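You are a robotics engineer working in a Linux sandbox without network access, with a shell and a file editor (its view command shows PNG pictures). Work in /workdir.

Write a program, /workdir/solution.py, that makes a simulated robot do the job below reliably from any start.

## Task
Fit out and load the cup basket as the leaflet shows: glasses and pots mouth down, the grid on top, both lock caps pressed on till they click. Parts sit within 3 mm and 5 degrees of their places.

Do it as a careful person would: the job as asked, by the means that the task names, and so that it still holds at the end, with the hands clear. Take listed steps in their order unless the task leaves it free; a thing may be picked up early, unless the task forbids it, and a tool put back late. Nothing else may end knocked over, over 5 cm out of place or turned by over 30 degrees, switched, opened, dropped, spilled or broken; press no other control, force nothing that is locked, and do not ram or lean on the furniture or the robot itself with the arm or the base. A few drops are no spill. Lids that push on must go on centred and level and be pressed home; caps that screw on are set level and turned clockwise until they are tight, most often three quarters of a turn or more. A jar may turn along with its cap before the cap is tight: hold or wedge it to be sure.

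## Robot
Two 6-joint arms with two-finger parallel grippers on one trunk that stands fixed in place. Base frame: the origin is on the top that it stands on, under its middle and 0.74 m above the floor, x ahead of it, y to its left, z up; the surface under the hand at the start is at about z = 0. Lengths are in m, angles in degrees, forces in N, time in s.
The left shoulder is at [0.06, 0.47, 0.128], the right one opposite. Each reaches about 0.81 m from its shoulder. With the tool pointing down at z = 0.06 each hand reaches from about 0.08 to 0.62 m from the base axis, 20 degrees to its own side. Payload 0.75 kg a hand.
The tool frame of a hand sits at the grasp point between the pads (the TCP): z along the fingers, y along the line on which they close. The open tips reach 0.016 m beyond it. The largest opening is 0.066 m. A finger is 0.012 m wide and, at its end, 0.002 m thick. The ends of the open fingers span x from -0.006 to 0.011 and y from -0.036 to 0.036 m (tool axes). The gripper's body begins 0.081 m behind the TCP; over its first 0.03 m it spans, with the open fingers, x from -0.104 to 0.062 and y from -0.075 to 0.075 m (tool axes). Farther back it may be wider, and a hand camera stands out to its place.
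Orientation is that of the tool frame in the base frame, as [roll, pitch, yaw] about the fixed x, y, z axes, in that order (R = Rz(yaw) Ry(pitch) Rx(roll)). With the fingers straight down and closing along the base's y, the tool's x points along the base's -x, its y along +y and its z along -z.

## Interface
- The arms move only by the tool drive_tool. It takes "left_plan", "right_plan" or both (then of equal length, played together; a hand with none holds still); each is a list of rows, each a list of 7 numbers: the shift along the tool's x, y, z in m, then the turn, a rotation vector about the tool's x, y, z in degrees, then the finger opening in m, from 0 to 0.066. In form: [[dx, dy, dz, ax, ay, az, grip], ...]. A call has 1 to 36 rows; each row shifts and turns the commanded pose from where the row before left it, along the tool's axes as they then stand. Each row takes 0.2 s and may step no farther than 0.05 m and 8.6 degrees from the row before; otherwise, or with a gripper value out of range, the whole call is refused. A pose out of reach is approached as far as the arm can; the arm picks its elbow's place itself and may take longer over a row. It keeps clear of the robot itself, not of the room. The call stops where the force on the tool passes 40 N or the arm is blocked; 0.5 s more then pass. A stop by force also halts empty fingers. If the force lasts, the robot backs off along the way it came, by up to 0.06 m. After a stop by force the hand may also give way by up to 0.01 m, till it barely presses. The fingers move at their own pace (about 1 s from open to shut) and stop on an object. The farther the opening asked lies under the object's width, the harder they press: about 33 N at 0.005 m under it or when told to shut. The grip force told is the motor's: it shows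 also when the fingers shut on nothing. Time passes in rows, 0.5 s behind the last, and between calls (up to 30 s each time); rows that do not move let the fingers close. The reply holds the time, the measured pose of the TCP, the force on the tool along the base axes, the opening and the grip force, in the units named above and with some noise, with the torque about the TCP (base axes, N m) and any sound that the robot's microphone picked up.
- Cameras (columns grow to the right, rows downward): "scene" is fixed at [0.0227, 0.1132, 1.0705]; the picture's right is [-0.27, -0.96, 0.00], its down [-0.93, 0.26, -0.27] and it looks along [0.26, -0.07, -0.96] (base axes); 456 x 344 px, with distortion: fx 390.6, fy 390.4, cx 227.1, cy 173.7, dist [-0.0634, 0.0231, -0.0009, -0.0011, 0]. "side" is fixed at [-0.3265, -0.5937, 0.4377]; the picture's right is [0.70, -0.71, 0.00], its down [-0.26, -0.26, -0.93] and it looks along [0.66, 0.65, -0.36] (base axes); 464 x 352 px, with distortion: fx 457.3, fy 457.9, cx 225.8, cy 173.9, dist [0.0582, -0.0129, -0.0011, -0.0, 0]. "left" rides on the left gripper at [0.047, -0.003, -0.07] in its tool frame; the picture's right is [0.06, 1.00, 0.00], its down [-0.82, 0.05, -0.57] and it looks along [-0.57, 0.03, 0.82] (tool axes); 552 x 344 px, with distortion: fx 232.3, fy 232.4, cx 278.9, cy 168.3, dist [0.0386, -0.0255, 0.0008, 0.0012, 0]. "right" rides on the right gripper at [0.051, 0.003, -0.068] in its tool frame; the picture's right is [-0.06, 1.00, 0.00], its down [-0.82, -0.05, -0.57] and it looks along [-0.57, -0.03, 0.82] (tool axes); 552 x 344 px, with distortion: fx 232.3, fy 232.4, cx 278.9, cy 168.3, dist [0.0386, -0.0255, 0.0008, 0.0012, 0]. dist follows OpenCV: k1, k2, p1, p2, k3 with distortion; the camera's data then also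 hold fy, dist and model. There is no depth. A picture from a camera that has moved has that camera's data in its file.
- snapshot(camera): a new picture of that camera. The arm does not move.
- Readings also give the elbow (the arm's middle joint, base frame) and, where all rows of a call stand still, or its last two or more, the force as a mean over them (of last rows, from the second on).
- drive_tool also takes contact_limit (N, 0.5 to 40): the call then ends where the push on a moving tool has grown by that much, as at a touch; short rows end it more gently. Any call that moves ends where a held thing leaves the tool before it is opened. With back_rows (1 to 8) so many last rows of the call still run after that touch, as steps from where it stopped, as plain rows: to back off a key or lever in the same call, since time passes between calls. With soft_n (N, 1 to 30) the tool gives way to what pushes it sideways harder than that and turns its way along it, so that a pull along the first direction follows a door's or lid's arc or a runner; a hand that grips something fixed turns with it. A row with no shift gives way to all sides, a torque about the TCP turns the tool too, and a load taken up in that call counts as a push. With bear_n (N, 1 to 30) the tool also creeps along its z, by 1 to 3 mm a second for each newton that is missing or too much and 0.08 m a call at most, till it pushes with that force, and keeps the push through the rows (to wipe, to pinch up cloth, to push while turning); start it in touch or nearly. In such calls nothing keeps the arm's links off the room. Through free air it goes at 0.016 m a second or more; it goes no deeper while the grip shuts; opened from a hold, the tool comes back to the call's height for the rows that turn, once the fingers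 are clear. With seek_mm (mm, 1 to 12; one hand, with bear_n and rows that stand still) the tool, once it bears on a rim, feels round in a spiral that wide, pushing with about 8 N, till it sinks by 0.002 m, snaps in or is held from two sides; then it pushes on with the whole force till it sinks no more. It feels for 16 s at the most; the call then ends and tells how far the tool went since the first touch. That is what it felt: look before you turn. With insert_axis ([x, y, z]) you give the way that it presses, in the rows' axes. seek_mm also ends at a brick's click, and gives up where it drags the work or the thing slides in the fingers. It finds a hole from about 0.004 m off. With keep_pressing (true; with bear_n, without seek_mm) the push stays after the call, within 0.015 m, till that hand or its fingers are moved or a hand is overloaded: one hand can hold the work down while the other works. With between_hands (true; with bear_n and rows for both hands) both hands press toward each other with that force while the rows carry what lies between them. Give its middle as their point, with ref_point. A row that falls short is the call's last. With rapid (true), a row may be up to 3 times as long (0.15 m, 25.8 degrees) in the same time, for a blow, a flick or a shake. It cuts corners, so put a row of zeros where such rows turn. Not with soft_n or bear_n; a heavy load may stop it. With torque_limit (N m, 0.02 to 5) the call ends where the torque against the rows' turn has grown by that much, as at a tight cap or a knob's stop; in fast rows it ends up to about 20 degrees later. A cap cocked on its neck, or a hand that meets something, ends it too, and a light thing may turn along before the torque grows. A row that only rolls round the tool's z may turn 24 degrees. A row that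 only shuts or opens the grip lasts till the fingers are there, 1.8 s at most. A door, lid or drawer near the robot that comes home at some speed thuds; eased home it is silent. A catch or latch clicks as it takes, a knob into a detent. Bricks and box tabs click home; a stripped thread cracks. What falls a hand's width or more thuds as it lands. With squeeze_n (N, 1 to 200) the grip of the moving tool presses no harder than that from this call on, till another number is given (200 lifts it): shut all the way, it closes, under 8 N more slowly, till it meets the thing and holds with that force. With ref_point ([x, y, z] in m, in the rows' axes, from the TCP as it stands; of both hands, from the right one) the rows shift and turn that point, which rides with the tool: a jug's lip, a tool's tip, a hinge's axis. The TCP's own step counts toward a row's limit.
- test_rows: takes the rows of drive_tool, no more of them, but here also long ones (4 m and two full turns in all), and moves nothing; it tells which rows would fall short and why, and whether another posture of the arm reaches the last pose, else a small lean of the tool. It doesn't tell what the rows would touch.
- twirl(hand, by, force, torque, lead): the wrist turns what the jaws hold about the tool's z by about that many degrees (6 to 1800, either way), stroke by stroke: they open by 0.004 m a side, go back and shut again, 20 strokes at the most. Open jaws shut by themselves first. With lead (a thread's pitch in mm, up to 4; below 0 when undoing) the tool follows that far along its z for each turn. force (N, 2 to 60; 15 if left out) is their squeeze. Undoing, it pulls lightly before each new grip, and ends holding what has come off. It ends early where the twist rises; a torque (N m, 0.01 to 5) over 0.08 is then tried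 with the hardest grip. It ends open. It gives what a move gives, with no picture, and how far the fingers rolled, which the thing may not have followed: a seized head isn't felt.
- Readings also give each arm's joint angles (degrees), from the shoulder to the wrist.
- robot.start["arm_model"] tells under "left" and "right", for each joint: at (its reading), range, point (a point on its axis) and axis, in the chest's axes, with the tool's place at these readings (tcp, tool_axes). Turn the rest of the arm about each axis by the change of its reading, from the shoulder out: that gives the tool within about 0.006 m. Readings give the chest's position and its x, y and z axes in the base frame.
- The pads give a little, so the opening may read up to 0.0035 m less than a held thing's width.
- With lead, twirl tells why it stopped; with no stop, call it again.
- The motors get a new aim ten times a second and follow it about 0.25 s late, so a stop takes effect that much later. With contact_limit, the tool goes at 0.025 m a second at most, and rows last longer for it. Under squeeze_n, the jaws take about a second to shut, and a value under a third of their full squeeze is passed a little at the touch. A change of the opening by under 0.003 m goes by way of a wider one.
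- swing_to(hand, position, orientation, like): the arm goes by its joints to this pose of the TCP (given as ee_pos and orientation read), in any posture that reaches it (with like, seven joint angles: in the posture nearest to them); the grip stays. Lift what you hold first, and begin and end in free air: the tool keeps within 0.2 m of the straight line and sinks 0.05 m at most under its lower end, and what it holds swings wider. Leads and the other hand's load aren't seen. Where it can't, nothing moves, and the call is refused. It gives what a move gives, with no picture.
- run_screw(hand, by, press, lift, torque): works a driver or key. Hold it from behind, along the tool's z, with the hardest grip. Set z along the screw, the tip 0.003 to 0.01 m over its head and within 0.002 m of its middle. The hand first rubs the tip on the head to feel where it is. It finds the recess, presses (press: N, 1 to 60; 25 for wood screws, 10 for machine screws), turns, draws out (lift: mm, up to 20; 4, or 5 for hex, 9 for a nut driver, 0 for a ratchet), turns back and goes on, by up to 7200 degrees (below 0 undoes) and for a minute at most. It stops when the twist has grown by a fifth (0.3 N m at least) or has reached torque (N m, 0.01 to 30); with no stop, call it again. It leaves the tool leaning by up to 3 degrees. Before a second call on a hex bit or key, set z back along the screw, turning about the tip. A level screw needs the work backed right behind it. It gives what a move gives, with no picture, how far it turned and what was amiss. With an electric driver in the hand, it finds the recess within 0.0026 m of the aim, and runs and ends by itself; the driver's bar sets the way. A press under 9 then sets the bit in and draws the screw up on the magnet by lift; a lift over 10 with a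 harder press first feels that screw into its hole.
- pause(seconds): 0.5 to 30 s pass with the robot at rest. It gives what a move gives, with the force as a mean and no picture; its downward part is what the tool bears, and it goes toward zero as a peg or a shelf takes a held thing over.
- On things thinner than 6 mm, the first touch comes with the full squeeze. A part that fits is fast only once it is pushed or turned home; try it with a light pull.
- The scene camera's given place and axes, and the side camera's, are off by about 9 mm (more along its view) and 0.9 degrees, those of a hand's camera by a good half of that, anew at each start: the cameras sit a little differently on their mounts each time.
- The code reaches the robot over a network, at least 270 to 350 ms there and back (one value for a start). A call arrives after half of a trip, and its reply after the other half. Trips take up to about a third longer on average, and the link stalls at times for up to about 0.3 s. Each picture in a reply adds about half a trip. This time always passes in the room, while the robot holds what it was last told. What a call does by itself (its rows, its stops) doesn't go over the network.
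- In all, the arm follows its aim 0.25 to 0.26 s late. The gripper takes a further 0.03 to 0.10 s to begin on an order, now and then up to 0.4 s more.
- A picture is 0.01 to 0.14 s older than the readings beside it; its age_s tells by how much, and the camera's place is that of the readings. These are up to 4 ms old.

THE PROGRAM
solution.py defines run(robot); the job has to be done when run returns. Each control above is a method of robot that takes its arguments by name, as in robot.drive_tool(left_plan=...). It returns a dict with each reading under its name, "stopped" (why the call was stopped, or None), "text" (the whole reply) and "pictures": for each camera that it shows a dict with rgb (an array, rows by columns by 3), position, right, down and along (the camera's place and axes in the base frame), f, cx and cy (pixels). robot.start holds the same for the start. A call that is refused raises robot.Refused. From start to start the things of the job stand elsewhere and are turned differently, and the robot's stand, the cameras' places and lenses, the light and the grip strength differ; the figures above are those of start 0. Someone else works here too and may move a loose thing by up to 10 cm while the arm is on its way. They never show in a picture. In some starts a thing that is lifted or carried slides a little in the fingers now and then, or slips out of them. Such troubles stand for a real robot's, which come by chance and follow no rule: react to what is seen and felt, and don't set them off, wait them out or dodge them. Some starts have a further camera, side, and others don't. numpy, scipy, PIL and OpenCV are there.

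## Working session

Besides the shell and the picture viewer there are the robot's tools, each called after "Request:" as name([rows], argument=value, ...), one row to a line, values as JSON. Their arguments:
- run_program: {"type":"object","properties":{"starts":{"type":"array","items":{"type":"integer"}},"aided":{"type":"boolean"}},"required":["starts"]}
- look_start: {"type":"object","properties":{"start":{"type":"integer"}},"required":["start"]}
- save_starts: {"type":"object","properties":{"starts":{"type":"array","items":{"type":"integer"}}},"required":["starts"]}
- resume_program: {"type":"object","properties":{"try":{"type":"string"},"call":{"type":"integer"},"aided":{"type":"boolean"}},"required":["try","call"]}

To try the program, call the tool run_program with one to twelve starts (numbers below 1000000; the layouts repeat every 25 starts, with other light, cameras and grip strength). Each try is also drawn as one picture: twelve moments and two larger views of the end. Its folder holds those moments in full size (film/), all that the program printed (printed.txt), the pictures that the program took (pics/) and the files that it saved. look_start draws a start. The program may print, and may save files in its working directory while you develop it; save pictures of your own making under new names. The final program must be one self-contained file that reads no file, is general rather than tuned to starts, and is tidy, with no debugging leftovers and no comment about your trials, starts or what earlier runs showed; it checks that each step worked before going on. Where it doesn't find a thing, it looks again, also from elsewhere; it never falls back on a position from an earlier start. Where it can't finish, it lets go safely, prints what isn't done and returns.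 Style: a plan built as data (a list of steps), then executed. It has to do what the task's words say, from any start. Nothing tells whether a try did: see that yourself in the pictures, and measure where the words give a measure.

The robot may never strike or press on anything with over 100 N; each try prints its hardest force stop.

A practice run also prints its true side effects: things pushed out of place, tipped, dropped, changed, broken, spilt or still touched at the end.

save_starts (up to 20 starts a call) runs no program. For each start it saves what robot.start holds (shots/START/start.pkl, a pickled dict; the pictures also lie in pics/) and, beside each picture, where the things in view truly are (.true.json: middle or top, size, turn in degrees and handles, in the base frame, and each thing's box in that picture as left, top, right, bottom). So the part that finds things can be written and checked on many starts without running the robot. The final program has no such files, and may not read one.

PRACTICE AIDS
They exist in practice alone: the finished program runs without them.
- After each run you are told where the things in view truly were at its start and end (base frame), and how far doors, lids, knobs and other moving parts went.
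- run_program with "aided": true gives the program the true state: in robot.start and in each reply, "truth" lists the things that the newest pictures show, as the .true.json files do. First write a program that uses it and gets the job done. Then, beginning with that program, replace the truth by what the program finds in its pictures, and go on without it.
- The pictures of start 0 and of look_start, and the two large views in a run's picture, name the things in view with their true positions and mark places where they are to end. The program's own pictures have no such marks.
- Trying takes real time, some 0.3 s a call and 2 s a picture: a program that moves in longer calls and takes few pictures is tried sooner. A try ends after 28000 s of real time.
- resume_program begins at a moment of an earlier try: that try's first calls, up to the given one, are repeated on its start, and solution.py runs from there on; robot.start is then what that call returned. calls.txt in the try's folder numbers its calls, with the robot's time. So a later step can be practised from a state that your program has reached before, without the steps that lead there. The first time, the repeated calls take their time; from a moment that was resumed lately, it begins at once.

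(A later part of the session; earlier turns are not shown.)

```bash
cd /workdir && cat src/f_bench.py
```

```text
# ---------------------------------------------------------------- the work place

# Heading, dip and distance of the views of the basket on which an arm calibrates itself.
CALIBRATION_VIEWS = ((55, 54, 320), (20, 38, 280), (25, 62, 260), (55, 70, 240), (88, 62, 280), (88, 38, 300),
                     (50, 38, 250), (55, 46, 340))
SURVEY_SPOTS = [(x, y) for x in (430, 300, 170, 560, 60) for y in (-340, -150, 0, 150, 340)]
STANDING = (3, 3, 2, 3, 3, 20)


def same_pose(first, second, millimetres):
    return apart(first, second) < millimetres and abs(bearing((inv(first) @ second)[:, 0])) < millimetres / 2


def pot_kind(shot, frame):
    """A cream pot is evenly bright, a steel pot mirrors the light in patches, and neither is coloured."""
    points = np.vstack([ring(radius, CREAM_POT.height - 1, 16)[:, :3] for radius in (5, 10, 14)])
    pixels = shot.project(carry(frame, points))
    colours = sample(shot.rgb, pixels[shot.shows(pixels)])
    if np.ptp(colours.mean(0)) > 0.2 * colours.mean():
        return None
    dim, bright = np.percentile(colours.mean(1), (8, 92))
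    return CREAM_POT if dim > 0.8 * bright else SAUCE_POT


class Bench:
    """What is known of the work place, and how the arms get about in it and look at it."""

    def __init__(self, robot):
        self.robot = robot
        self.arms = []
        self.arms += [Arm(robot, name, self.arms) for name in ('left', 'right')]
        self.fixed = [Thing(MAST, shift())] + [Thing(ARM_BASE, shift(*arm.shoulder[:2])) for arm in self.arms]
        self.basket = self.leaflet = None
        self.scene_error = shift()
        self.rack = []
        self.loose = []
        self.fitted = {}

    def other(self, arm):
        return self.arms[arm is self.arms[0]]

    def contents(self, frame=None):
        """The parts in the basket, if it stood at that pose. A fitted grid belongs to the basket's own shape."""
        frame = self.basket.frame if frame is None else frame
        return [Thing(part.shape, frame @ part.frame) for part in self.fitted.values() if part.shape is not GRID]

    def standing(self):
        return self.fixed + self.rack + self.loose + ([self.leaflet, self.basket] + self.contents() if self.basket else [])

    def around(self, arm):
        """Everything but the arm's own hand and load."""
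        other = self.other(arm)
        return self.standing() + other.bulk(other.tool)

    def go(self, arm, tool):
        if not arm.aim_known:
            arm.resync()
        tools = route(arm, tool, cloud_of(self.around(arm)))
        arm.trim *= 0.85 ** len(tools)
        arm.follow(tools)

    def rest(self, arm):
        tool = pose(DOWN, arm.shoulder + (220, -40 * arm.side, 100))
        if apart(tool, arm.tool) > 30:
            self.go(arm, tool)

    def aim_camera(self, arm, target, distance, dip, heading=None):
        self.go(arm, viewpoint(arm, np.array(target, float), distance, dip, self.around(arm), heading))

    def overview(self):
        for arm in self.arms:
            self.rest(arm)
        shot = Shot(self.robot.snapshot(camera='scene')['pictures']['scene'])
        shot.frame = self.scene_error @ shot.frame
        return shot

    # ------------------------------------------------------------ the basket

    def basket_guesses(self, shot, covers, tips):
        """The basket's known pose, then the results of a search with the camera tipped by these mrad."""
        shape, told, known, options = self.basket.shape, shot.frame, levelled(self.basket.frame, TABLE), []
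        yield known
        for about_x, about_y in lattice(tips, tips):
            shot.frame = pose(spin((about_x / 1000, about_y / 1000, 0)) @ told[:3, :3], told[:3, 3])
            score, frame = sweep(shot, shape, known, 140, range(-40, 41, 2))[0]
            options.append((score, told @ inv(shot.frame) @ frame))
        shot.frame = told
        slack = np.r_[6, 6, 3, 8, 8, 20] + max(tips) * np.r_[0.1, 0.1, 0.1, 0.5, 0.5, 0.2]
        for _, frame in sorted(options, key=lambda option: -option[0])[:4]:
            yield fit([shot], shape.rim, frame, slack, covers, spans=(6, 4, 3, 2)).frame

    def sight_basket(self, shot, covers=(), tips=(0, -20, 20)):
        """The basket's pose in a picture that shows much of it, or None."""
        shape, best = self.basket.shape, (0, None)
        for guess in self.basket_guesses(shot, covers, tips):
            things = [*covers, *self.contents(guess)]
            basket = track_mesh(shot, shape, guess, things)
            rim = fit([shot], shape.rim, basket.frame, [0.01] * 6, things, spans=(1.5,))
            if min(rim.quality, basket.quality) > 0.55:
                best = max(best, (rim.quality * basket.support, basket.frame), key=lambda option: option[0])
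            if min(rim.quality, basket.quality + 0.1) > 0.78:
                break
        return best[1]

    def find_basket(self):
        """Look for the basket with an empty hand, from more than one place if need be."""
        for dip, arm in itertools.product((62, 46, 75), [arm for arm in self.arms if arm.load is None]):
            self.rest(self.other(arm))
            self.aim_camera(arm, carry(self.basket.frame, 40 * Z), 330, dip)
            frame = self.sight_basket(arm.snap(), self.loose)
            if frame is not None:
                self.basket.frame = levelled(frame, TABLE)
                return
        raise Trouble('the basket is not found')

    def measure(self, arm, shape, guesses, slack, pivot=(0, 0, 0)):
        """Measure a part at the basket, and the basket with it, from both hands.

        `guesses()` gives poses that the part may have, the likeliest first.
        """
        things = self.loose + [Thing(shape, guesses()[0])]
        near, far = arm.snap(), self.other(arm).snap()
        far.covers = arm.bulk(arm.tool)[:1]
        seen = self.sight_basket(far, things)
        if seen is not None and not same_pose(seen, self.basket.frame, 10):
            raise Trouble('the basket has been moved')
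        basket = max((track_mesh(near, self.basket.shape, guess, things + self.contents(guess))
                      for guess in (self.basket.frame, seen) if guess is not None), key=lambda thing: thing.quality)
        if basket.quality < 0.55:
            if shape is not GRID and seen is None:
                raise Trouble('the basket is not made out')
            basket.frame = self.basket.frame
        if seen is not None:
            far.frame = basket.frame @ inv(seen) @ far.frame
        self.basket.frame = basket.frame
        shots, covers = [near] if seen is None else [near, far], [self.basket] + self.contents()

        def refined(frame):
            def basket_at(values):
                return twisted(basket.frame, values[:6])

            def part_at(values):
                return twisted(frame, values[6:], pivot)

            sightings = [(near, basket.shape, basket_at, self.loose + self.contents() + [Thing(shape, frame)]),
                         (near, shape, part_at, covers),
                         (far, shape, lambda values: basket.frame @ inv(basket_at(values)) @ part_at(values), covers + self.loose)]
            values, found, visible = adjust(sightings[:len(shots) + 1], np.r_[1.5, 1.5, 1.5, 5, 5, 5, slack], (4, 3, 2, 1.5))
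            return Thing(shape, part_at(values), found[1:].sum() / max(visible[1:].sum(), 20)), basket_at(values)

        likely, searched = refined(guesses()[0]), refined(best_of(shots, shape, guesses(), covers))
        part, self.basket.frame = searched if searched[0].quality > likely[0].quality + 0.06 else likely
        return part

    # ------------------------------------------------------------ calibration

    def calibrate(self):
        """Find the basket and the leaflet, and by them how the hands and their cameras truly sit."""
        pictures = [[arm.snap().picture] for arm in self.arms]
        scene = self.overview()
        for arm, taken in zip(self.arms, pictures):
            arm.fit_mount(taken + [arm.snap().picture])
        leaflet = sweep(scene, LEAFLET, shift(510, 0, 0) @ turn(Y, LEAFLET_LEAN), 180)[0][1]
        frame = sweep(scene, BASKET, shift(340, 0, TABLE), 220, range(0, 180, 2))[0][1]
        self.leaflet = Thing(LEAFLET, leaflet)
        self.basket = Thing(BASKET, swivelled(frame, 180 * (frame[:2, 1].sum() < 0)))
        shots = []
        for arm in self.arms:
            shots += self.calibrate_arm(arm)
        self.align_waists()
        for arm, joints, shot in shots:
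            shot.frame = arm.forward(joints + arm.offsets) @ arm.mount
        shots = [shot for _, _, shot in shots]
        slides = [shift(x, y) @ leaflet for x, y in np.vstack([(0, 0), lattice(range(-60, 61, 3), range(-60, 61, 3))])]
        self.leaflet.frame = best_of(shots, LEAFLET, slides, [self.basket])
        self.scene_error = self.leaflet.frame @ inv(leaflet) @ self.scene_error

    def calibrate_arm(self, arm):
        views, shots = [], []
        for heading, dip, distance in CALIBRATION_VIEWS * 3:
            self.aim_camera(arm, carry(self.basket.frame, 20 * Z), distance, dip, -arm.side * heading)
            shot = arm.snap()
            frame = self.sight_basket(shot, tips=(0, -20, 20) if views else (0, -45, 45, -90, 90))
            if frame is None:
                continue
            shots.append((arm, arm.joints, shot))
            views.append((arm.joints, inv(arm.tool) @ frame))
            while True:
                self.basket.frame, misfit = arm.fit_offsets(views, levelled(frame, TABLE))
                if misfit < 1.5 or len(views) == 1:
                    break
                del views[0]
            if len(views) == len(CALIBRATION_VIEWS):
                return shots
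        raise Trouble(f'the {arm.name} arm could not be calibrated')

    def align_waists(self):
        """Find the waist joints' offsets, which only show in where the two hands see the basket."""
        frames = [self.sight_basket(arm.snap()) for arm in self.arms]
        if any(frame is None for frame in frames):
            raise Trouble('the basket is not made out')
        effects = [np.r_[np.cross(Z, frame[:3, 3] - arm.shoulder)[:2], 200] for arm, frame in zip(self.arms, frames)]
        slopes = np.c_[effects[0], -effects[1]]
        difference = np.r_[(frames[1] - frames[0])[:2, 3], 0.2 * to_twist(inv(frames[0]) @ frames[1])[5]]
        angles = np.linalg.lstsq(slopes, difference, rcond=None)[0]
        if norm(slopes @ angles - difference) > 10:
            raise Trouble('the hands disagree on the basket')
        for arm, angle in zip(self.arms, angles):
            arm.offsets[0] += angle
        self.basket.frame = shift(*effects[0][:2] * angles[0]) @ swivelled(frames[0], np.degrees(angles[0]))

    # ------------------------------------------------------------ loose parts

    def missing(self):
        known = self.loose + list(self.fitted.values()) + [arm.load for arm in self.arms if arm.load]
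        return [shape for shape, count in STOCK.items() if sum(thing.shape is shape for thing in known) < count]

    def in_the_open(self, shot, shape, frame):
        """Whether a part could stand there, and the picture would show nearly all of it."""
        points = carry(frame, shape.outline[::3, :3])
        shown = shot.shows(shot.project(points)) & ~hidden(shot.eye, points, self.fixed + [self.leaflet])
        in_basket = np.all(abs((inv(self.basket.frame) @ frame)[:2, 3]) < (110, 104))
        grids = [thing for thing in self.loose if thing.shape is GRID and shape is LONG_DIVIDER]
        return (shown.mean() > (0.6 if shape is GRID else 0.85) and not in_basket and abs(frame[1, 3]) < 520
                and clearance(grids, carry(frame, [(0, 0, 0)])) > 10)

    def detect(self, shot, spot, span, shapes):
        """Enter the parts of these shapes that stand around the spot; returns them."""
        found = []
        for shape in dict.fromkeys(SAUCE_POT if shape is CREAM_POT else shape for shape in shapes):
            is_round = isinstance(shape, Round)
            guess = shift(*spot[:2], RACK_TOP if shape in DIVIDERS else TABLE)
            for score, frame in sweep(shot, shape, guess, span, (0,) if is_round else range(0, 180, 2), 4 * STOCK[shape]):
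                if score < (0.5 if is_round else 0.4) or not self.in_the_open(shot, shape, frame):
                    continue
                kind = pot_kind(shot, frame) if shape is SAUCE_POT else shape
                if kind is None:
                    continue
                if not is_round:
                    frame = best_of([shot], kind, nudged(frame, 12, 6, 1.2))
                thing = fit([shot], kind, frame, STANDING, [self.basket])
                if thing.quality > (0.5 if is_round else 0.65) and clearance(found, cloud_of([thing])) > 1:
                    found.append(thing)
        self.loose = found + [thing for thing in self.loose if clearance(found, cloud_of([thing])) > 1]
        self.rack += [Thing(RACK, thing.frame) for thing in found if thing.shape in DIVIDERS]
        return found

    def inspect(self, spot, shapes):
        """Look down on a spot of the table with the nearer hand."""
        arm = self.arms[int(spot[1] < 0)]
        if arm.load:
            arm = self.other(arm)
        if norm(self.other(arm).tool[:2, 3] - spot[:2]) < 330:
            self.rest(self.other(arm))
        try:
            self.aim_camera(arm, (*spot[:2], 30), 330, 80)
        except Trouble:
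            return
        self.detect(arm.snap(), spot, 200, shapes)

    def survey(self):
        """Look for the parts that are not accounted for: first where the overview hints at one, then all over."""
        scene = self.overview()
        rounds = [shape for shape in STOCK if isinstance(shape, Round)]
        for shape in sorted(self.missing(), key=lambda shape: shape is LONG_DIVIDER):
            swivels = (0,) if shape in rounds else range(0, 180, 4)
            for _, frame in sweep(scene, shape, shift(330, 0, TABLE), 480, swivels, 3 * STOCK[shape]):
                if (shape in self.missing() and self.in_the_open(scene, shape, frame)
                        and all(apart(frame, thing.frame) > 25 for thing in self.loose)):
                    self.inspect(frame[:2, 3], (DIVIDERS if shape in DIVIDERS else (shape,) * (shape is GRID)) + tuple(rounds))
        for thing in [thing for thing in self.loose if thing.shape in DIVIDERS]:
            if set(DIVIDERS) & set(self.missing()):
                self.inspect(thing.frame[:2, 3], DIVIDERS)
        for spot in SURVEY_SPOTS:
            if self.missing():
                self.inspect(spot, self.missing())
```

```bash
cd /workdir && cat src/g_job.py
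```

```text
# ---------------------------------------------------------------- the job

# A part and its place in the basket, whose x runs from post to post and whose y points to the back row.
Step = namedtuple('Step', 'shape x y z turn')

PLAN = (
    [Step(LONG_DIVIDER, 0, y, FLOOR, 0) for y in (32, -32)]
    + [Step(CROSS_DIVIDER, x, 0, FLOOR, 90) for x in (34, -34)]
    + [Step(CREAM_POT, x, 64, FLOOR, 0) for x in (-68, 0, 68)]
    + [Step(SAUCE_POT, x, 0, FLOOR, 0) for x in (-68, 0, 68)]
    + [Step(GLASS, x, -64, FLOOR, 0) for x in (-68, 0, 68)]
    + [Step(GRID, 0, 0, POST_TOP, 0)]
    + [Step(CAP, x, 0, POST_TOP + GRID_PLATE, 0) for x in (-PIN_X, PIN_X)])

ATTEMPTS = 5
# A divider goes in one end first: its slide along, its height over the rim and its tilt in degrees.
DIVIDER_WAY_IN = ((-2, 4, 0), (-2, 4, 3), (-2, 0, 3), (2, 0, 3), (2, -6, 0), (0, -9, 0))
PRESS_FORCE = 34.0
SLIDE_LIMIT = 42.0

Move = namedtuple('Move', 'cost arm thing take leave')


def place_of(step):
    return shift(step.x, step.y, step.z) @ turn(Z, step.turn)


def sits_right(step, frame):
    """Whether a pose in the basket is the step's place, with room left for the error of measuring."""
    error = inv(place_of(step)) @ frame
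    swivel = 0 if isinstance(step.shape, Round) else wrapped(bearing(error[:, 0]), 180)
    return norm(error[:2, 3]) < (2.1 if step.shape in CUPS else 2.9) and abs(error[2, 3]) < 2.6 and tilt(error) < 4 and abs(swivel) < 2


class Job(Bench):
    """Takes the parts to their places."""

    # ------------------------------------------------------------ choosing moves

    def best_move(self, things, goal):
        """The easiest way for one arm to take one of the things to the goal; None if there is none."""
        shape, moves = things[0].shape, []
        for thing in things:
            cloud = cloud_of([other for other in self.standing() if other is not thing])
            for arm, (cost, grip) in itertools.product([arm for arm in self.arms if not arm.load], grips_of(shape)):
                take = best_hold(arm, shape, thing.frame, grip, cloud, taking=True)
                leave = take and best_hold(arm, shape, goal, grip, cloud, taking=False)
                if leave:
                    moves.append(Move(cost + take.cost + leave.cost, arm, thing, take, leave))
        return min(moves, key=lambda move: move.cost, default=None)

    def relay_spots(self, shape):
        """Free spots of the table, those between the arms first."""
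        cloud = cloud_of(self.standing())
        spots = [Thing(shape, shift(x, y, TABLE)) for x, y in lattice(range(110, 480, 30), range(-210, 211, 30))]
        spots.sort(key=lambda spot: norm(spot.frame[:2, 3] - (200, 0)))
        return (spot for spot in spots if clearance([spot], cloud) > 30)

    def relay_move(self, things, goal):
        """A move to a free spot of the table from which the goal can be reached; None if there is none."""
        moves = (self.best_move([spot], goal) and self.best_move(things, spot.frame)
                 for spot in self.relay_spots(things[0].shape))
        return next(filter(None, moves), None)

    def leave_hold(self, arm, goal):
        """How the arm can leave its load at the goal as it holds it now; None if it can't."""
        return best_hold(arm, arm.load.shape, goal, inv(arm.load.frame), cloud_of(self.standing()), taking=False)

    def slide_to(self, offset):
        """A way to slide the basket to so many mm from where it first stood; None if there is none."""
        slide = shift(*self.home + offset - self.basket.frame[:2, 3])
        others = cloud_of(self.fixed + self.rack + self.loose + [self.leaflet])
        path = [Thing(BASKET, shift(*share * slide[:2, 3]) @ self.basket.frame) for share in (0.25, 0.5, 0.75, 1)]
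        if clearance(path, others) < min(clearance([self.basket], others) - 1, 12):
            return None
        cloud, moves = cloud_of([thing for thing in self.standing() if thing is not self.basket]), []
        for arm, (cost, grip) in itertools.product([arm for arm in self.arms if not arm.load], grips_of(BASKET)):
            take = best_hold(arm, BASKET, self.basket.frame, grip, cloud, taking=True)
            if take and arm.reaches(slide @ take.frame @ grip):
                moves.append(Move(cost + take.cost, arm, self.basket, take, take._replace(frame=slide @ take.frame)))
        return min(moves, key=lambda move: move.cost, default=None)

    def slide_move(self, step, holders):
        """The slide that brings the step's place within reach of an (arm, grip) pair; None if there is none."""
        others = cloud_of(self.fixed + self.rack + self.loose + [self.leaflet])
        carried = cloud_of([self.basket] + self.contents())
        offsets = lattice(range(-150, 151, 10), range(-150, 151, 10))
        for offset in sorted(offsets[norm(offsets, axis=1) < (SLIDE_LIMIT if step.shape in CUPS else 150)], key=norm):
            slide = shift(*self.home + offset - self.basket.frame[:2, 3])
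            goal, cloud = slide @ self.basket.frame @ place_of(step), np.vstack([others, carry(slide, carried)])
            if any(best_hold(arm, step.shape, goal, grip, cloud, taking=False, spare=15) for arm, grip in holders):
                move = self.slide_to(offset)
                if move:
                    return move
        return None

    # ------------------------------------------------------------ handling

    def watch(self, arm, shape, holds):
        """Set the other hand where it sees the basket and is out of the way of these holds."""
        hand, leave = hand_shape(round(WIDE)), holds[-1]
        reserved = [Thing(hand, tool) for hold in holds for tool in
                    (hold.frame @ hold.tool, shift(z=60) @ hold.frame @ hold.tool, shift(z=120) @ hold.frame @ hold.tool)]
        reserved += [Thing(hand, hold.frame @ hold.tool @ LOOK_BACK) for hold in holds[:-1]]
        reserved.append(Thing(shape, shift(z=SAFE_HEIGHT - leave.frame[2, 3]) @ leave.frame))
        heading = bearing(leave.frame[:, 1]) if shape in DIVIDERS else None
        watcher = self.other(arm)
        target = carry(self.basket.frame, (75 if shape is CAP else 45) * Z)
        tool = viewpoint(watcher, target, 290, 36 if shape is GRID else 46, self.standing() + reserved, heading)
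        if norm(to_twist(inv(watcher.tool) @ tool) / (1, 1, 1, 5, 5, 5)) > 25:
            if apart(arm.tool, self.basket.frame) < 300:
                self.rest(arm)
            self.go(watcher, tool)

    def grasp(self, move):
        """Close the fingers on a thing, looking at it on the way down; returns it as the hand holds it."""
        arm, shape, hold, looks = move.arm, move.thing.shape, move.take, []
        covers = [thing for thing in self.standing() if thing is not move.thing and thing.shape is not RACK]
        if shape in DIVIDERS:
            self.aim_camera(arm, carry(hold.frame, 25 * Z), 230, 62, bearing(hold.frame[:, 1]))
            looks.append(arm.snap())
        self.go(arm, hold.frame @ hold.tool @ LOOK_BACK)
        looks.append(arm.snap())
        self.loose = [thing for thing in self.loose if thing is not move.thing]
        if isinstance(shape, Perforated):
            thing = track_mesh(looks[0], shape, hold.frame, covers)
        else:
            guesses = nudged(hold.frame, 24 if shape in DIVIDERS else 12, 12, 1.2)
            thing = fit(looks, shape, best_of(looks, shape, guesses, covers), STANDING, covers)
        if thing.quality < 0.45:
            raise Trouble(f'the {shape.name} is not where it was')
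        above = shift(z=shape.height - carry(hold.tool, PAD)[2] + 14)
        arm.opening = shape.grip.opening
        arm.settle(above @ thing.frame @ hold.tool, 3, pace=14)
        shot = arm.snap()
        thing = fit(looks + [shot], shape, thing.frame, STANDING, covers, spans=(8, 5, 3, 2))
        thing = fit([shot], shape, thing.frame, np.divide(STANDING, 10), covers, spans=(3, 2))
        if thing.quality < 0.35:
            raise Trouble(f'the {shape.name} is not where it was')
        arm.settle(above @ thing.frame @ hold.tool, 1.5)
        arm.settle(thing.frame @ hold.tool, 1.0)
        arm.grip(0)
        if not arm.holds(shape):
            raise Trouble(f'the fingers missed the {shape.name}')
        off_centre = carry(inv(arm.tool) @ thing.frame @ hold.tool, PAD) - PAD
        return Thing(shape, shift(*off_centre * (1, 0, 1)) @ inv(hold.tool))

    def pick(self, move):
        self.source = move.thing
        move.arm.load = self.grasp(move)
        move.arm.creep(shift(z=move.thing.shape.grip.entry + 4) @ move.arm.tool, pace=6)
        self.source = None

    def slide_basket(self, move):
        arm, slide = move.arm, move.leave.frame @ inv(move.take.frame)
        self.rest(self.other(arm))
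        self.grasp(move)
        arm.creep(slide @ arm.tool, pace=3)
        self.basket.frame = slide @ self.basket.frame
        self.let_go(arm)
        self.find_basket()

    def measure_load(self, arm, at_basket=True):
        """Find anew how the part sits in the fingers."""
        shape = arm.load.shape
        if not arm.holds(shape):
            raise Trouble(f'the {shape.name} has slipped')
        pivot, swing = carry(inv(arm.load.frame), PAD), 0 if shape is CAP else 180
        along = 7.5 if isinstance(shape, Round) else 15
        slides = lattice(around_zero(-along, along, 1.5), (0,), around_zero(-12, 6, 1.5))
        frames = np.concatenate([slid(twisted(arm.tool @ arm.load.frame, np.r_[0, 0, 0, angle * Y], pivot), slides)
                                 for angle in around_zero(-swing, swing, 20)])
        slack = (2, 0.3, 2, 8, 5 + swing / 5, 0.01 if isinstance(shape, Round) else 8)
        if at_basket:
            found = self.measure(arm, shape, lambda: frames, slack, pivot)
        else:
            shots = [arm.snap()]
            found = max((fit(shots, shape, frame, slack, spans=(4, 3, 2), pivot=pivot)
                         for frame in (frames[0], best_of(shots, shape, frames))), key=lambda thing: thing.quality)
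        if found.quality < 0.35:
            raise Trouble(f'the {shape.name} is not made out in the fingers')
        arm.load.frame = inv(arm.tool) @ found.frame

    def miss(self, arm, place):
        """Measure how far the load lies from a pose in the basket, as a twist."""
        self.measure_load(arm)
        return to_twist(inv(self.basket.frame @ place) @ arm.tool @ arm.load.frame)

    def put(self, arm, place):
        """Lower the load into its place in the basket."""
        shape, grip = arm.load.shape, arm.load.shape.grip

        def tool_at(height, along=0, degrees=0):
            return self.basket.frame @ place @ shift(along, 0, height) @ turn(Y, degrees) @ inv(arm.load.frame)

        def line_up(height):
            for _ in range(4):
                arm.settle(tool_at(height), 0.6, arm.load.frame[:3, 3])
                miss = self.miss(arm, place)
                if np.all(abs(miss[:2]) + (0, abs(miss[5]) * shape.radius / 1000) < grip.play) and abs(miss[4]) < 30:
                    return

        def goes_in():
            line_up(grip.entry + 4)
            way = DIVIDER_WAY_IN if shape in DIVIDERS else ((0, -8, 0),)
            arm.creep(*[tool_at(grip.entry + height, along, degrees) for along, height, degrees in way], pace=2)
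            miss = self.miss(arm, place)
            return miss[2] + abs(miss[4]) * shape.radius / 1000 < grip.entry - 3

        self.go(arm, tool_at(grip.entry + 24))
        self.measure_load(arm)
        if shape in CUPS:
            line_up(grip.entry + 4)
            line_up(5)
        elif not any(goes_in() for _ in range(3)):
            raise Trouble(f'the {shape.name} does not go in')
        if shape is CAP:
            self.press(arm, tool_at(2))
        else:
            arm.creep(tool_at(-1.5), pace=3)

    def press(self, arm, tool):
        """Push down from the pose, a little harder each time, till the cap has clicked; then ease off."""
        heard = ''
        for depth in range(0, 40, 2):
            clicked = 'snap' in heard or 'click' in heard
            heard += arm.follow([shift(z=-depth) @ tool])
            if clicked or arm.force[2] > PRESS_FORCE:
                break
        arm.creep(arm.tool)

    def set_down(self, arm, frame):
        """Stand the load on the table."""
        shape = arm.load.shape
        self.rest(self.other(arm))
        self.go(arm, shift(z=40) @ frame @ inv(arm.load.frame))
        self.measure_load(arm, at_basket=False)
        arm.settle(shift(z=20) @ frame @ inv(arm.load.frame), 1)
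        arm.creep(shift(z=-4) @ frame @ inv(arm.load.frame), pace=2)
        self.let_go(arm)
        self.loose.append(Thing(shape, frame))

    def let_go(self, arm):
        arm.load = None
        arm.grip(min(arm.width + RELEASE + 1, WIDE))
        arm.creep(shift(z=45) @ arm.tool, pace=7)
        arm.grip(WIDE)

    def check(self, arm, step):
        """Measure the part in its place; one that does not sit right counts as loose again."""
        self.fitted.pop(step, None)
        part = self.measure(arm, step.shape, lambda: nudged(self.basket.frame @ place_of(step), 7.5, 7.5, 1.5),
                            (2, 2, 2, 20, 20, 20))
        if part.quality < 0.3:
            raise Trouble(f'the {step.shape.name} is not made out in its place')
        if not sits_right(step, inv(self.basket.frame) @ part.frame):
            self.loose.append(part)
            raise Trouble(f'the {step.shape.name} does not sit right')
        self.fitted[step] = Thing(step.shape, inv(self.basket.frame) @ part.frame, part.quality)
        if step.shape is GRID:
            self.basket = Thing(COVERED_BASKET, part.frame @ inv(place_of(step)))

    # ------------------------------------------------------------ steps

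    def fetch(self, step):
        """Pick up a part for the step, or bring it or the basket within reach first."""
        if not any(thing.shape is step.shape for thing in self.loose):
            self.survey()
        things = [thing for thing in self.loose if thing.shape is step.shape]
        things = [thing for thing in things if apart(thing.frame, self.basket.frame) < 120] or things
        if not things:
            raise Trouble(f'no {step.shape.name} is found')
        goal = self.basket.frame @ place_of(step)
        move = self.best_move(things, goal)
        if move:
            self.watch(move.arm, step.shape, [move.take, move.leave])
            self.pick(move)
            self.deliver(move.arm, step, move.leave)
            return
        clouds = [cloud_of([other for other in self.standing() if other is not thing]) for thing in things]
        holders = [(arm, grip) for arm in self.arms for _, grip in grips_of(step.shape) if any(
            best_hold(arm, step.shape, thing.frame, grip, cloud, taking=True) for thing, cloud in zip(things, clouds))]
        move = step.shape is not CAP and self.slide_move(step, holders)
        if move:
            self.slide_basket(move)
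            return
        move = isinstance(step.shape, Round) and self.relay_move(things, goal)
        if not move:
            raise Trouble(f'the {step.shape.name} or its place is out of reach')
        self.rest(self.other(move.arm))
        self.pick(move)
        self.set_down(move.arm, move.leave.frame)

    def deliver(self, arm, step, hold):
        self.put(arm, inv(self.basket.frame) @ hold.frame)
        self.let_go(arm)
        self.check(arm, step)

    def advance(self, step):
        """Do what comes next for the step, from the state that things are in."""
        self.basket.frame = levelled(self.basket.frame, TABLE)
        arm = next((arm for arm in self.arms if arm.load), None)
        if arm is None:
            strayed = step.shape in CUPS and norm(self.basket.frame[:2, 3] - self.home) > SLIDE_LIMIT + 4
            move = strayed and self.slide_to(np.zeros(2))
            if move:
                self.slide_basket(move)
            self.fetch(step)
            return
        hold = self.leave_hold(arm, self.basket.frame @ place_of(step))
        if hold:
            self.watch(arm, step.shape, [hold])
            self.deliver(arm, step, hold)
            return
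        move = step.shape is not CAP and self.slide_move(step, [(arm, inv(arm.load.frame))])
        if move:
            self.slide_basket(move)
        else:
            self.put_aside(arm)

    def put_aside(self, arm):
        holds = (self.leave_hold(arm, spot.frame) for spot in self.relay_spots(arm.load.shape))
        hold = next(filter(None, holds), None)
        if hold is None:
            raise Trouble(f'there is no room for the {arm.load.shape.name}')
        self.set_down(arm, hold.frame)

    def back_off(self, arm):
        """Let go of what is not held properly, and rise into free air."""
        if arm.load and not arm.holds(arm.load.shape):
            arm.load = None
        if arm.load is None and arm.opening == 0:
            arm.grip(min(arm.width + RELEASE + 1, WIDE))
        rise = SAFE_HEIGHT - lowest(arm.bulk(arm.tool))
        if rise > 10:
            arm.creep(shift(z=rise) @ arm.tool, pace=6)
        if arm.load is None and arm.opening < WIDE:
            arm.grip(WIDE)

    def recover(self):
        """Get clear after trouble and see where things stand now."""
        for arm in self.arms:
            self.back_off(arm)
        self.find_basket()
        if self.source:
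            near = [thing for thing in self.loose if apart(thing.frame, self.source.frame) < 130]
            self.loose = [thing for thing in self.loose if thing not in near]
            self.inspect(self.source.frame[:2, 3], self.missing())
            self.source = None
        if self.missing():
            self.survey()

    def do(self, step):
        troubled = False
        for _ in range(ATTEMPTS):
            try:
                if troubled:
                    self.recover()
                self.advance(step)
                troubled = False
            except Trouble as trouble:
                troubled = True
            if step in self.fitted:
                return
        raise Trouble(f'the {step.shape.name} could not be fitted')


def run(robot):
    job = Job(robot)
    job.source = None
    job.calibrate()
    job.home = job.basket.frame[:2, 3]
    for step in PLAN:
        job.do(step)
```

```bash
cd /workdir && cat dev/dbg.py dev/build.py dev/t1.py dev/w.py dev/ed.py; cat lg tl py; ls dev; ls runs | tail -30; df -h . | tail -1
```

```text
import os, pickle, time, traceback
np.set_printoptions(precision=1, suppress=True, linewidth=200)
_L = open('log.txt', 'w'); _T = [0]; _SH = []; _FITS = []
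def log(*a): print('%4.0f' % _T[0], *a, file=_L, flush=True)
def _xy(T): return np.r_[T[:3, 3], bearing(T[:, 0]), tilt(T)]
def wrap(cls, name, before=None, after=None):
    f = cls[name] if isinstance(cls, dict) else getattr(cls, name, None)
    if f is None: return
    def g(*a, **k):
        if before: before(*a, **k)
        r = f(*a, **k)
        if after: after(r, *a, **k)
        return r
    if isinstance(cls, dict): cls[name] = g
    else: setattr(cls, name, g)
def _note(r, s, reply):
    _T[0] = reply.get('time', _T[0]); s.force = np.array(reply[s.name + '_force'])
    for l in reply.get('text', '').split('\n'):
        if s.name == 'left' and any(w in l for w in ('sound', 'click', 'thud', 'heard')): log('HEARD', l[:200])
    if reply.get('stopped'): log('STOP', s.name, reply['stopped'], _xy(s.tool), s.force, s.width)
wrap(Arm, 'note', after=_note)
def _shot(r, s, picture, frame=None):
    s.n = len(_SH); _SH.append({k: v for k, v in picture.items() if k != 'rgb'}); os.makedirs('sh', exist_ok=True)
    cv2.imwrite(f'sh/{s.n}.jpg', picture['rgb'][:, :, ::-1], [cv2.IMWRITE_JPEG_QUALITY, 97, cv2.IMWRITE_JPEG_SAMPLING_FACTOR, cv2.IMWRITE_JPEG_SAMPLING_FACTOR_444])
    _SH[-1]['frame'] = s.frame
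wrap(Shot, '__init__', after=_shot)
wrap(Arm, 'shot_of', after=lambda r, s, p: _SH[r.n].update(arm=s.name, mount=s.mount, width=s.width, joints=s.joints))
def _ser(ts): return [(t.shape.name, t.frame.copy(), t.shape.boxes if t.shape.name == 'hand' else None) for t in ts]
def _fit(r, sightings, slack, spans):
    who = [f.name for f in traceback.extract_stack()[:-1] if f.name not in ('g', '<listcomp>', '<genexpr>', '<lambda>', 'fit', 'measure', 'refined')][-1]
    nm = lambda s: s.name + '.rim' * (isinstance(s, Perforated) and not s.holes)
    _FITS.append(dict(who=who, t=_T[0], slack=slack, S=[(s.n, s.frame.copy(), _ser(list(s.covers) + list(c)), nm(shape), at(r[0] * 0), at(r[0]), a, b) for (s, shape, at, c), a, b in zip(sightings, r[1], r[2])]))
    if who not in ('basket_guesses',) and not (who == 'track_mesh' and len(spans) == 2):
        log('    fit#%d' % (len(_FITS) - 1), who, ' '.join('%s[%d] %d/%d' % (x[3], x[0], x[6], x[7]) for x in _FITS[-1]['S']), r[0] if slack[0] > .01 else '')
wrap(globals(), 'adjust', after=_fit)
wrap(Trouble, '__init__', before=lambda s, m: (log('TROUBLE', m), print('%.0f' % _T[0], m[:90])))
wrap(Arm, 'settle', after=lambda r, s, tool, *a, **k: log('   settle', s.name, to_twist(inv(tool) @ s.tool), 'F', s.force))
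wrap(Arm, 'grip', after=lambda r, s, o: log('   grip', s.name, o, '%.1f' % s.width, 'F', s.force))
wrap(Bench, 'go', before=lambda s, a, t: log('   go', a.name, t[:3, 3], np.degrees(a.inverse(t)).round()))
wrap(Bench, 'calibrate', after=lambda r, s: log('CAL', [(1000 * a.offsets).round() for a in s.arms], _xy(s.basket.frame), 'leaflet', _xy(s.leaflet.frame), s.scene_error[:2, 3]))
wrap(Bench, 'survey', after=lambda r, s, *a: log('MAP', '; '.join('%s %s %.2f' % (t.shape.name, _xy(t.frame)[:4].round(), t.quality) for t in s.loose), 'missing', [m.name for m in s.missing()]))
wrap(Job, 'do', before=lambda s, st: log('STEP', st.shape.name, st[1:], 'cpu %.0f' % time.process_time()))
wrap(Job, 'grasp', before=lambda s, m: log('  pick', m.arm.name, m.thing.shape.name, _xy(m.take.frame), 'lean %.0f' % (180 - tilt(m.take.tool)), 'at', carry(m.take.tool, PAD), 'cost %.1f' % m.cost))
wrap(Arm, 'creep', after=lambda r, s, *t, **k: log('     creep', s.name, to_twist(inv(t[-1] @ s.load.frame) @ s.tool @ s.load.frame) if s.load else to_twist(inv(t[-1]) @ s.tool), 'F', s.force, 'trim', 1000 * s.trim))
wrap(Job, 'slide_basket', before=lambda s, m: (log('SLIDE', (m.leave.frame - m.take.frame)[:2, 3]), print('slide', (m.leave.frame - m.take.frame)[:2, 3].round())))
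wrap(Job, 'set_down', before=lambda s, a, f: log('RELAY', a.name, f[:3, 3]))
wrap(Arm, 'follow', after=lambda r, s, tools: len(tools) == 1 and traceback.extract_stack()[-3].name == 'press' and log('   press', to_twist(inv(tools[0]) @ s.tool), 'z %.1f' % s.tool[2, 3], 'F', s.force, 'w %.1f' % s.width))
wrap(Job, 'miss', after=lambda r, s, a, p: log('  miss', r, 'F', a.force, 'pad', carry(inv(a.load.frame), PAD), 'w %.1f' % a.width))
wrap(globals(), 'sits_right', after=lambda r, st, f: log('  CHECK', st.shape.name, to_twist(inv(place_of(st)) @ f), r))
_run = run
def run(robot):
    try: _run(robot)
    except Exception: log(traceback.format_exc()); print('' if 'Trouble' in traceback.format_exc()[-200:] else traceback.format_exc()[-350:])
    finally:
        pickle.dump((_SH, _FITS), open('fits.pkl', 'wb')); print('end t=%.0f cpu=%.0f shots=%d' % (_T[0], time.process_time(), len(_SH)))
import glob,sys
s=''.join(open(f).read() for f in sorted(glob.glob('/workdir/src/*.py'))).rstrip()+'\n'
open('/workdir/dev/lib.py','w').write(s)
for f in sys.argv[1:]: s+='\n\n'+open(f'/workdir/dev/{f}.py').read()
open('/workdir/solution.py','w').write(s)
PLAN[:] = PLAN[:4] + PLAN[-3:]
import sys,time;sys.path.insert(0,'/workdir/dev')
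import os;os.environ['OPENBLAS_NUM_THREADS']='1'
from u import pickle,json,glob,mont,snaps,zoom,plot
from lib import *
np.set_printoptions(precision=2,suppress=True,linewidth=170)
def over(shot,things,k=1.5,flip=True,covers=(),text=True,im=None):
    im=im if im is not None else cv2.resize(shot.picture['rgb'],None,fx=k,fy=k,interpolation=cv2.INTER_CUBIC);L=[]
    for t in things:
        P,u,n=shot.trace(t.shape,t.frame,covers)
        if not len(P): continue
        o=shot.edge_offsets(t.shape.colour,u,n,1.5)
        for (x,y),e in zip(u,o): cv2.circle(im,(int((x+.5)*k*16-8),int((y+.5)*k*16-8)),10,(0,255,0) if abs(e)<.8 else (255,0,255),-1,cv2.LINE_AA,4)
        L.append((u.mean(0)*k,'%s %.2f'%(t.shape.name[:5],t.quality)))
    if flip: im=im[::-1,::-1].copy()
    for c,s in L if text else (): cv2.putText(im,s,tuple(int(v) for v in (np.array(im.shape[1::-1])-c if flip else c)),0,.45,(255,255,0),1)
    return im
def xyy(T): return np.r_[T[:3,3],bearing(T[:,0]),tilt(T)]
def shots006(s,idx):
    st=pickle.load(open(f'shots/{s}/start.pkl','rb'));C=pickle.load(open('dev/cal.pkl','rb'))
    class R: start=st
    S=snaps(f'006_start{s}');out=[]
    for i in idx:
        A=Arm(R,S[i]['cam']);A.mount,A.offsets,b=C[s,A.name];A.note(S[i]['read']);sh=A.shot_of(S[i]);sh.basket=Thing(BASKET,b);sh.arm=A;out.append(sh)
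    return out
import lib as _lib
SHAPES={v.name:v for k,v in vars(_lib).items() if isinstance(v,Shape)};SHAPES.update({k+'.rim':v.rim for k,v in list(SHAPES.items()) if hasattr(v,'rim')});SHAPES['rim']=BASKET.rim
def _things(L): return [Thing(Shape('hand',b) if b is not None else SHAPES[n],f) for n,f,b in L]
class Run:
    def __init__(s,name):
        s.d=glob.glob(f'runs/{name}')[-1] if '_' in name else name;s.SH,s.F=pickle.load(open(s.d+'/fits.pkl','rb'))
    def shot(s,n,frame=None,covers=()):
        m=s.SH[n];p=dict(m,rgb=cv2.imread(f'{s.d}/sh/{n}.jpg')[:,:,::-1].copy());sh=Shot(p,m['frame'] if frame is None else frame);sh.n=n
        if 'mount' in m: sh.tool=sh.frame@inv(m['mount']);sh.block_fingers(sh.tool,m['width'])
        sh.covers=_things(covers);return sh
    def fit(s,i):
        "list of (shot with covers, shape, guess, frame)"
        return [(s.shot(*x[:3]),SHAPES[x[3]],x[4],x[5]) for x in s.F[i]['S']]
    def ims(s,i,k=1.4,guess=False):
        D={}
        for sh,shape,g,f in s.fit(i): D[sh.n]=over(sh,[Thing(shape,g if guess else f)],k,text=False,flip=False,im=D.get(sh.n))
        for n in D:
            D[n]=D[n][::-1,::-1].copy();cv2.putText(D[n],'%s #%d sh%d'%(s.d[5:],i,n),(4,16),0,.5,(255,255,0),1)
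        return list(D.values())
def sub(f,*pairs):
    import glob
    p=glob.glob(f'/workdir/src/{f}_*.py')[0] if len(f)==1 else f;s=open(p).read()
    for a,b in zip(pairs[::2],pairs[1::2]):
        if isinstance(a,tuple):
            assert s.count(a[0])==1,(s.count(a[0]),a[0]);i=s.index(a[0]);j=s.index(a[1],i+1);s=s[:i]+b+s[j:]
        else:
            assert s.count(a)==1,(s.count(a),a);s=s.replace(a,b)
    open(p,'w').write(s)
#!/bin/bash
# lg run t0 t1 [width] : condensed log between two times
awk -v a=$2 -v b=$3 '$1+0>=a && $1+0<=b' /workdir/runs/$1/log.txt | grep -v "track_mesh\|sight_basket\|detect\|creep" | cut -c1-${4:-175}
#!/bin/bash
# tl run n : last n log lines before the end
sed '/Traceback/,$d' /workdir/runs/$1/log.txt | tail -${2:-10} | cut -c1-${3:-170}
#!/bin/bash
cd /workdir; PYTHONPATH=$PYTHONPATH:/workdir/dev OPENBLAS_NUM_THREADS=1 exec python3 "$@"
an_servo.py
bask.pkl
bask.py
build.py
cal.pkl
cal10.py
capcal.py
crop.py
cupcal.py
dbg.py
ed.py
ex_head.py
fing.py
fit0.py
geo0.py
grid.py
kid.py
kid2.pkl
kid2.py
kid3.py
kin0.py
lib.py
mounts.pkl
s10.pkl
show.py
src_v1
st.py
t.py
t1.py
t2.py
t_cal.py
t_det.py
t_mount.py
t_servo.py
t_v.py
u.py
w.py
019_start4
019_start5
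019_start9
020_start0
020_start10
020_start11
020_start2
021_start0
021_start11
021_start2
021_start7
022_start2
023_start0
023_start1
023_start11
023_start13
023_start2
023_start7
024_start10
024_start12
024_start14
024_start15
024_start16
024_start17
024_start3
024_start4
024_start5
024_start6
024_start8
024_start9
/dev/vda        252G  4.6G   77G   6% /
```

```bash
cd /workdir && cat dev/show.py dev/crop.py dev/st.py dev/cupcal.py; ls runs/024_start6; tail -c 2500 runs/024_start6/printed.txt
```

```text
# show.py [k=1.4] [c=2] run fit fit sN ... run2 ...
from w import *
ims=[];k=1.4;c=2
for a in sys.argv[1:]:
    if a[:2]=='k=': k=float(a[2:])
    elif a[:2]=='c=': c=int(a[2:])
    elif '_' in a: R=Run(a)
    elif a[0]=='s':
        im=cv2.resize(R.shot(int(a[1:])).picture['rgb'][::-1,::-1],None,fx=k,fy=k,interpolation=cv2.INTER_CUBIC);cv2.putText(im,R.d[5:]+' '+a,(4,16),0,.5,(255,255,0),1);ims.append(im)
    else: ims+=R.ims(int(a),k)
mont(ims,'v/a.png',c)
# crop.py [c=5] [s=300] run fit fit ... : crops round the part of each fit
from w import *
ims=[];cols=5;S=300
for a in sys.argv[1:]:
    if a[:2]=='c=': cols=int(a[2:])
    elif a[:2]=='s=': S=int(a[2:])
    elif '_' in a: R=Run(a)
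    else:
        for sh,shape,g,f in R.fit(int(a)):
            if 'basket' in shape.name: continue
            u=sh.project(carry(f,shape.cloud));c=(u.min(0)+u.max(0))/2;k=min(S/(np.ptp(u,axis=0).max()*1.45),8)
            im=over(sh,[Thing(shape,f)],k,flip=False,text=False)
            im=cv2.getRectSubPix(im,(S,S),tuple(map(float,c*k)))[::-1,::-1].copy()
            cv2.putText(im,'%s #%s s%d'%(R.d[14:],a,sh.n),(4,14),0,.45,(255,255,0),1);ims.append(im)
mont(ims,'v/a.png',cols)
import re,glob,sys,numpy as np
np.set_printoptions(precision=2,suppress=True,linewidth=170)
V=lambda l,i=0:np.array(re.findall(r'\[([^\]]*)\]',l)[i].split(),float)
rows=[]
for f in sorted(glob.glob(f'runs/{sys.argv[1]}_*/log.txt')):
    miss=creep=None
    for l in open(f):
        if '  miss' in l: miss=V(l)
        elif ' creep' in l: c=l
        elif ' grip' in l and miss is not None and creep is None: creep=V(c);F=V(c,1)
        elif 'CHECK' in l:
            if ('pot' in l or 'glass' in l) and creep is not None: rows.append(np.r_[np.hypot(*miss[:2]),creep[:3],np.hypot(*creep[:2]),F[2],np.hypot(*V(l)[:2]),V(l)[2]])
            miss=creep=None
A=np.array(rows);print('miss, creep xyz, |xy|, Fz, check, z');print(A[np.argsort(-A[:,6])[:14]]);print(len(A),A.mean(0),np.corrcoef(A[:,4],A[:,6])[0,1])
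from w import *
from scipy.optimize import minimize
runs=[Run(r) for r in sys.argv[1].split(',')]
for base in [SHAPES[n.replace('_',' ')] for n in sys.argv[2:]]:
    D=[]
    for R in runs:
        for i,f in enumerate(R.F):
            if f['S'][-1][3]!=base.name: continue
            if f['who']=='pick' and len(f['S'])==2 and f['S'][1][6]>20:
                L=R.fit(i);D.append(('pick',[x[0] for x in L],levelled(L[0][3],L[0][3][2,3]),(3,3,3,3,3,.01),None))
            if f['who']=='check':
                L=R.fit(i);B=L[0][3];loc=inv(B)@L[1][3];far=L[2][0];far.frame=L[1][3]@inv(L[2][3])@far.frame
                D.append(('check',[L[1][0],far],B@levelled(loc,4.6),(3,3,.05,.5,.5,.01),B))
            if f['who']=='measure_load' and f['S'][2][7]>25:
                L=R.fit(i);far=L[2][0];far.frame=L[1][3]@inv(L[2][3])@far.frame
                D.append(('held',[L[1][0],far],L[1][3],(3,3,3,10,20,.01),None))
    def cost(p,show=False):
        sh=Round('x',base.colour,p[0],p[1],p[2],max(p[3],.2),p[4]);c=[];q={}
        for kind,S,fr,sl,B in D:
            t=fit(S,sh,fr,sl,spans=(4,2))
            for s in S:
                P,u,n=s.trace(sh,t.frame)
                if len(P): o=np.nan_to_num(s.edge_offsets(sh.colour,u,n,2.5),nan=2.5);c.append(np.log1p((o/.6)**2))
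            q.setdefault(kind,[]).append(t.quality)
        if show: print({k:(len(v),round(np.mean(v),2),round(min(v),2)) for k,v in q.items()})
        return np.concatenate(c).mean()
    p=np.array([base.profile[0][0],base.profile[1][0],base.height,base.height-base.profile[1][1],base.fade]);print(base.name,cost(p,1))
    r=minimize(cost,p,method='Nelder-Mead',options=dict(initial_simplex=np.vstack([p,p+np.diag([.5,.5,-.8,1,.5])]),maxfev=130));print(r.x,cost(r.x,1),flush=True)
calls.txt
film
film.png
fits.pkl
log.txt
pics
printed.txt
sh
solution.py
348 the cross divider is not where it was
516 the cream pot does not sit right
688 the basket has been moved
745 the sauce pot does not sit right
1114 the basket has been moved
1170 the grid does not go in
1213 the grid does not go in
end t=1346 cpu=84 shots=318
```

```bash
cd /workdir && cat runs/024_start17/printed.txt; grep -n "TROUBLE" -B6 runs/024_start17/log.txt | grep -v "creep\|track_mesh" | cut -c1-170 | tail -50; for s in 10 3 4 5 6 8 9 12 14 15 16; do echo == $s; cat runs/024_start$s/printed.txt; done
```

```text
539 the sauce pot is not where it was
773 the shot glass is not where it was
799 the shot glass is not where it was
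840 the shot glass is not where it was
866 the shot glass is not where it was
893 the shot glass is not where it was
893 the shot glass could not be fitted

end t=893 cpu=47 shots=192
579- 527 STEP sauce pot (-68, 0, 4.0, 0) cpu 28
580- 527    go right [ 280.  -429.9  228. ] [ 10. 104. 104.   0.  91.  10.]
581- 534    go left [254.7 194.5 191.5] [-55. 106. 123.  -0.  31.   1.]
582- 536   pick right sauce pot [ 555.1 -282.8    1.2   45.     0.1] lean 28 at [ 0.  0. 47.] cost 17.9
583- 536    go right [ 496.2 -306.6  164.4] [ 15.  72.  88.  18.  52. -39.]
584- 539     fit#429 grasp sauce pot[128] 33/74 [ 3.4 -1.  -5.1  2.  -1.2 -0. ]
585: 539 TROUBLE the sauce pot is not where it was
--
847- 760 STEP shot glass (0, -64, 4.0, 0) cpu 38
848- 760    go right [ 280.  -429.9  228. ] [ 10. 104. 104.   0.  91.  10.]
849- 768    go left [332.7 202.8 217.2] [-32.  90. 100. -30.  58.  59.]
850- 769   pick right shot glass [ 205.8 -130.2    2.    60.     0. ] lean 10 at [ 0.  0. 46.] cost 10.2
851- 769    go right [ 174.3 -134.7  176.6] [72. 85. 97. -2. 69. 13.]
852- 773     fit#609 grasp shot glass[175] 27/78 [ 1.3 -1.2 -4.  -2.2 -0.7 -0.1]
853: 773 TROUBLE the shot glass is not where it was
--
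861- 787     fit#614 detect shot glass[177] 7/78 [-0.5 -0.2 -0.2 -0.1 -0.   0. ]
862- 787    go right [ 280.  -429.9  228. ] [ 10. 104. 104.   0.  91.  10.]
863- 792    go left [333.3 203.6 217.2] [-31.  90. 100. -30.  58.  59.]
864- 796   pick right shot glass [ 204.5 -130.5    1.4   60.     0. ] lean 10 at [ 0.  0. 46.] cost 10.3
865- 796    go right [ 173.  -134.9  176. ] [73. 85. 97. -2. 69. 13.]
866- 799     fit#615 grasp shot glass[178] 34/78 [ 1.  -1.   0.7 -0.5 -0.4 -0.1]
867: 799 TROUBLE the shot glass is not where it was
--
886- 827 MAP shot glass [ 205. -131.    1.   -0.] 0.54; lock cap [229.  30.   1.   0.] 0.97; shot glass [ 458. -226.    3.    0.] 0.83; grid [312. 338.   4.  85.] 0.99; l
887- 827    go right [ 280.  -429.9  228. ] [ 10. 104. 104.   0.  91.  10.]
888- 833    go left [333.3 203.5 217.2] [-31.  90. 100. -30.  58.  59.]
889- 837   pick right shot glass [ 204.6 -130.8    1.1   60.     0. ] lean 10 at [ 0.  0. 46.] cost 10.3
890- 837    go right [ 173.2 -135.2  175.6] [73. 85. 97. -2. 69. 13.]
891- 840     fit#627 grasp shot glass[185] 31/78 [ 1.1 -1.2  0.1 -0.4 -0.4 -0.1]
892: 840 TROUBLE the shot glass is not where it was
--
900- 854     fit#632 detect shot glass[187] 11/78 [ 4.3 -0.2  2.3  0.   0.2 -0. ]
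901- 854    go right [ 280.  -429.9  228. ] [ 10. 104. 104.   0.  91.  10.]
902- 859    go left [333.  203.6 217.2] [-31.  90. 100. -30.  58.  59.]
903- 863   pick right shot glass [ 204.8 -130.4    1.    60.     0. ] lean 10 at [ 0.  0. 46.] cost 10.2
904- 863    go right [ 173.3 -134.9  175.5] [73. 85. 97. -2. 69. 13.]
905- 866     fit#633 grasp shot glass[188] 31/78 [ 1.1 -1.  -0.6 -1.  -0.3 -0.2]
906: 866 TROUBLE the shot glass is not where it was
--
914- 880     fit#638 detect shot glass[190] 12/78 [ 3.8 -0.7  2.   0.1  0.2 -0. ]
915- 880    go right [ 280.  -429.9  228. ] [ 10. 104. 104.   0.  91.  10.]
916- 886    go left [333.2 203.7 217.2] [-31.  90. 100. -30.  58.  59.]
917- 889   pick right shot glass [ 204.6 -130.9    1.5   60.     0. ] lean 10 at [ 0.  0. 46.] cost 10.3
918- 889    go right [ 173.  -135.4  176. ] [73. 85. 97. -2. 69. 13.]
919- 893     fit#639 grasp shot glass[191] 28/78 [ 2.8 -1.4 -5.4 -3.7 -0.4  0.1]
920: 893 TROUBLE the shot glass is not where it was
921: 893 TROUBLE the shot glass could not be fitted
== 10
slide [-30.  30.]
slide [  5. -40.]
586 the cream pot does not sit right
end t=1079 cpu=65 shots=230
== 3
slide [-20. -19.]
slide [-15. -12.]
674 the sauce pot is not where it was
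end t=1086 cpu=67 shots=227
== 4
end t=912 cpu=47 shots=213
== 5
end t=1070 cpu=78 shots=225
== 6
348 the cross divider is not where it was
516 the cream pot does not sit right
688 the basket has been moved
745 the sauce pot does not sit right
1114 the basket has been moved
1170 the grid does not go in
1213 the grid does not go in
end t=1346 cpu=84 shots=318
== 8
slide [-10. -39.]
453 the cream pot does not sit right
514 the cream pot does not sit right
729 the sauce pot is not where it was
758 the sauce pot is not where it was
851 the right arm stopped: stopped in row 8 (right hand): the held thing left the tool; the co
1198 no shot glass is found
1412 no shot glass is found
1633 no shot glass is found
1843 no shot glass is found
2052 no shot glass is found
2052 the shot glass could not be fitted

end t=2052 cpu=84 shots=490
== 9
777 the shot glass does not sit right
end t=1053 cpu=50 shots=233
== 12
slide [-29.  41.]
end t=958 cpu=45 shots=208
== 14
472 the cream pot is not where it was
end t=1021 cpu=47 shots=221
== 15
end t=996 cpu=53 shots=229
== 16
280 the cross divider or its place is out of reach
291 the cross divider or its place is out of reach
293 the cross divider or its place is out of reach
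295 the cross divider or its place is out of reach
297 the cross divider or its place is out of reach
297 the cross divider could not be fitted

end t=297 cpu=26 shots=76
```

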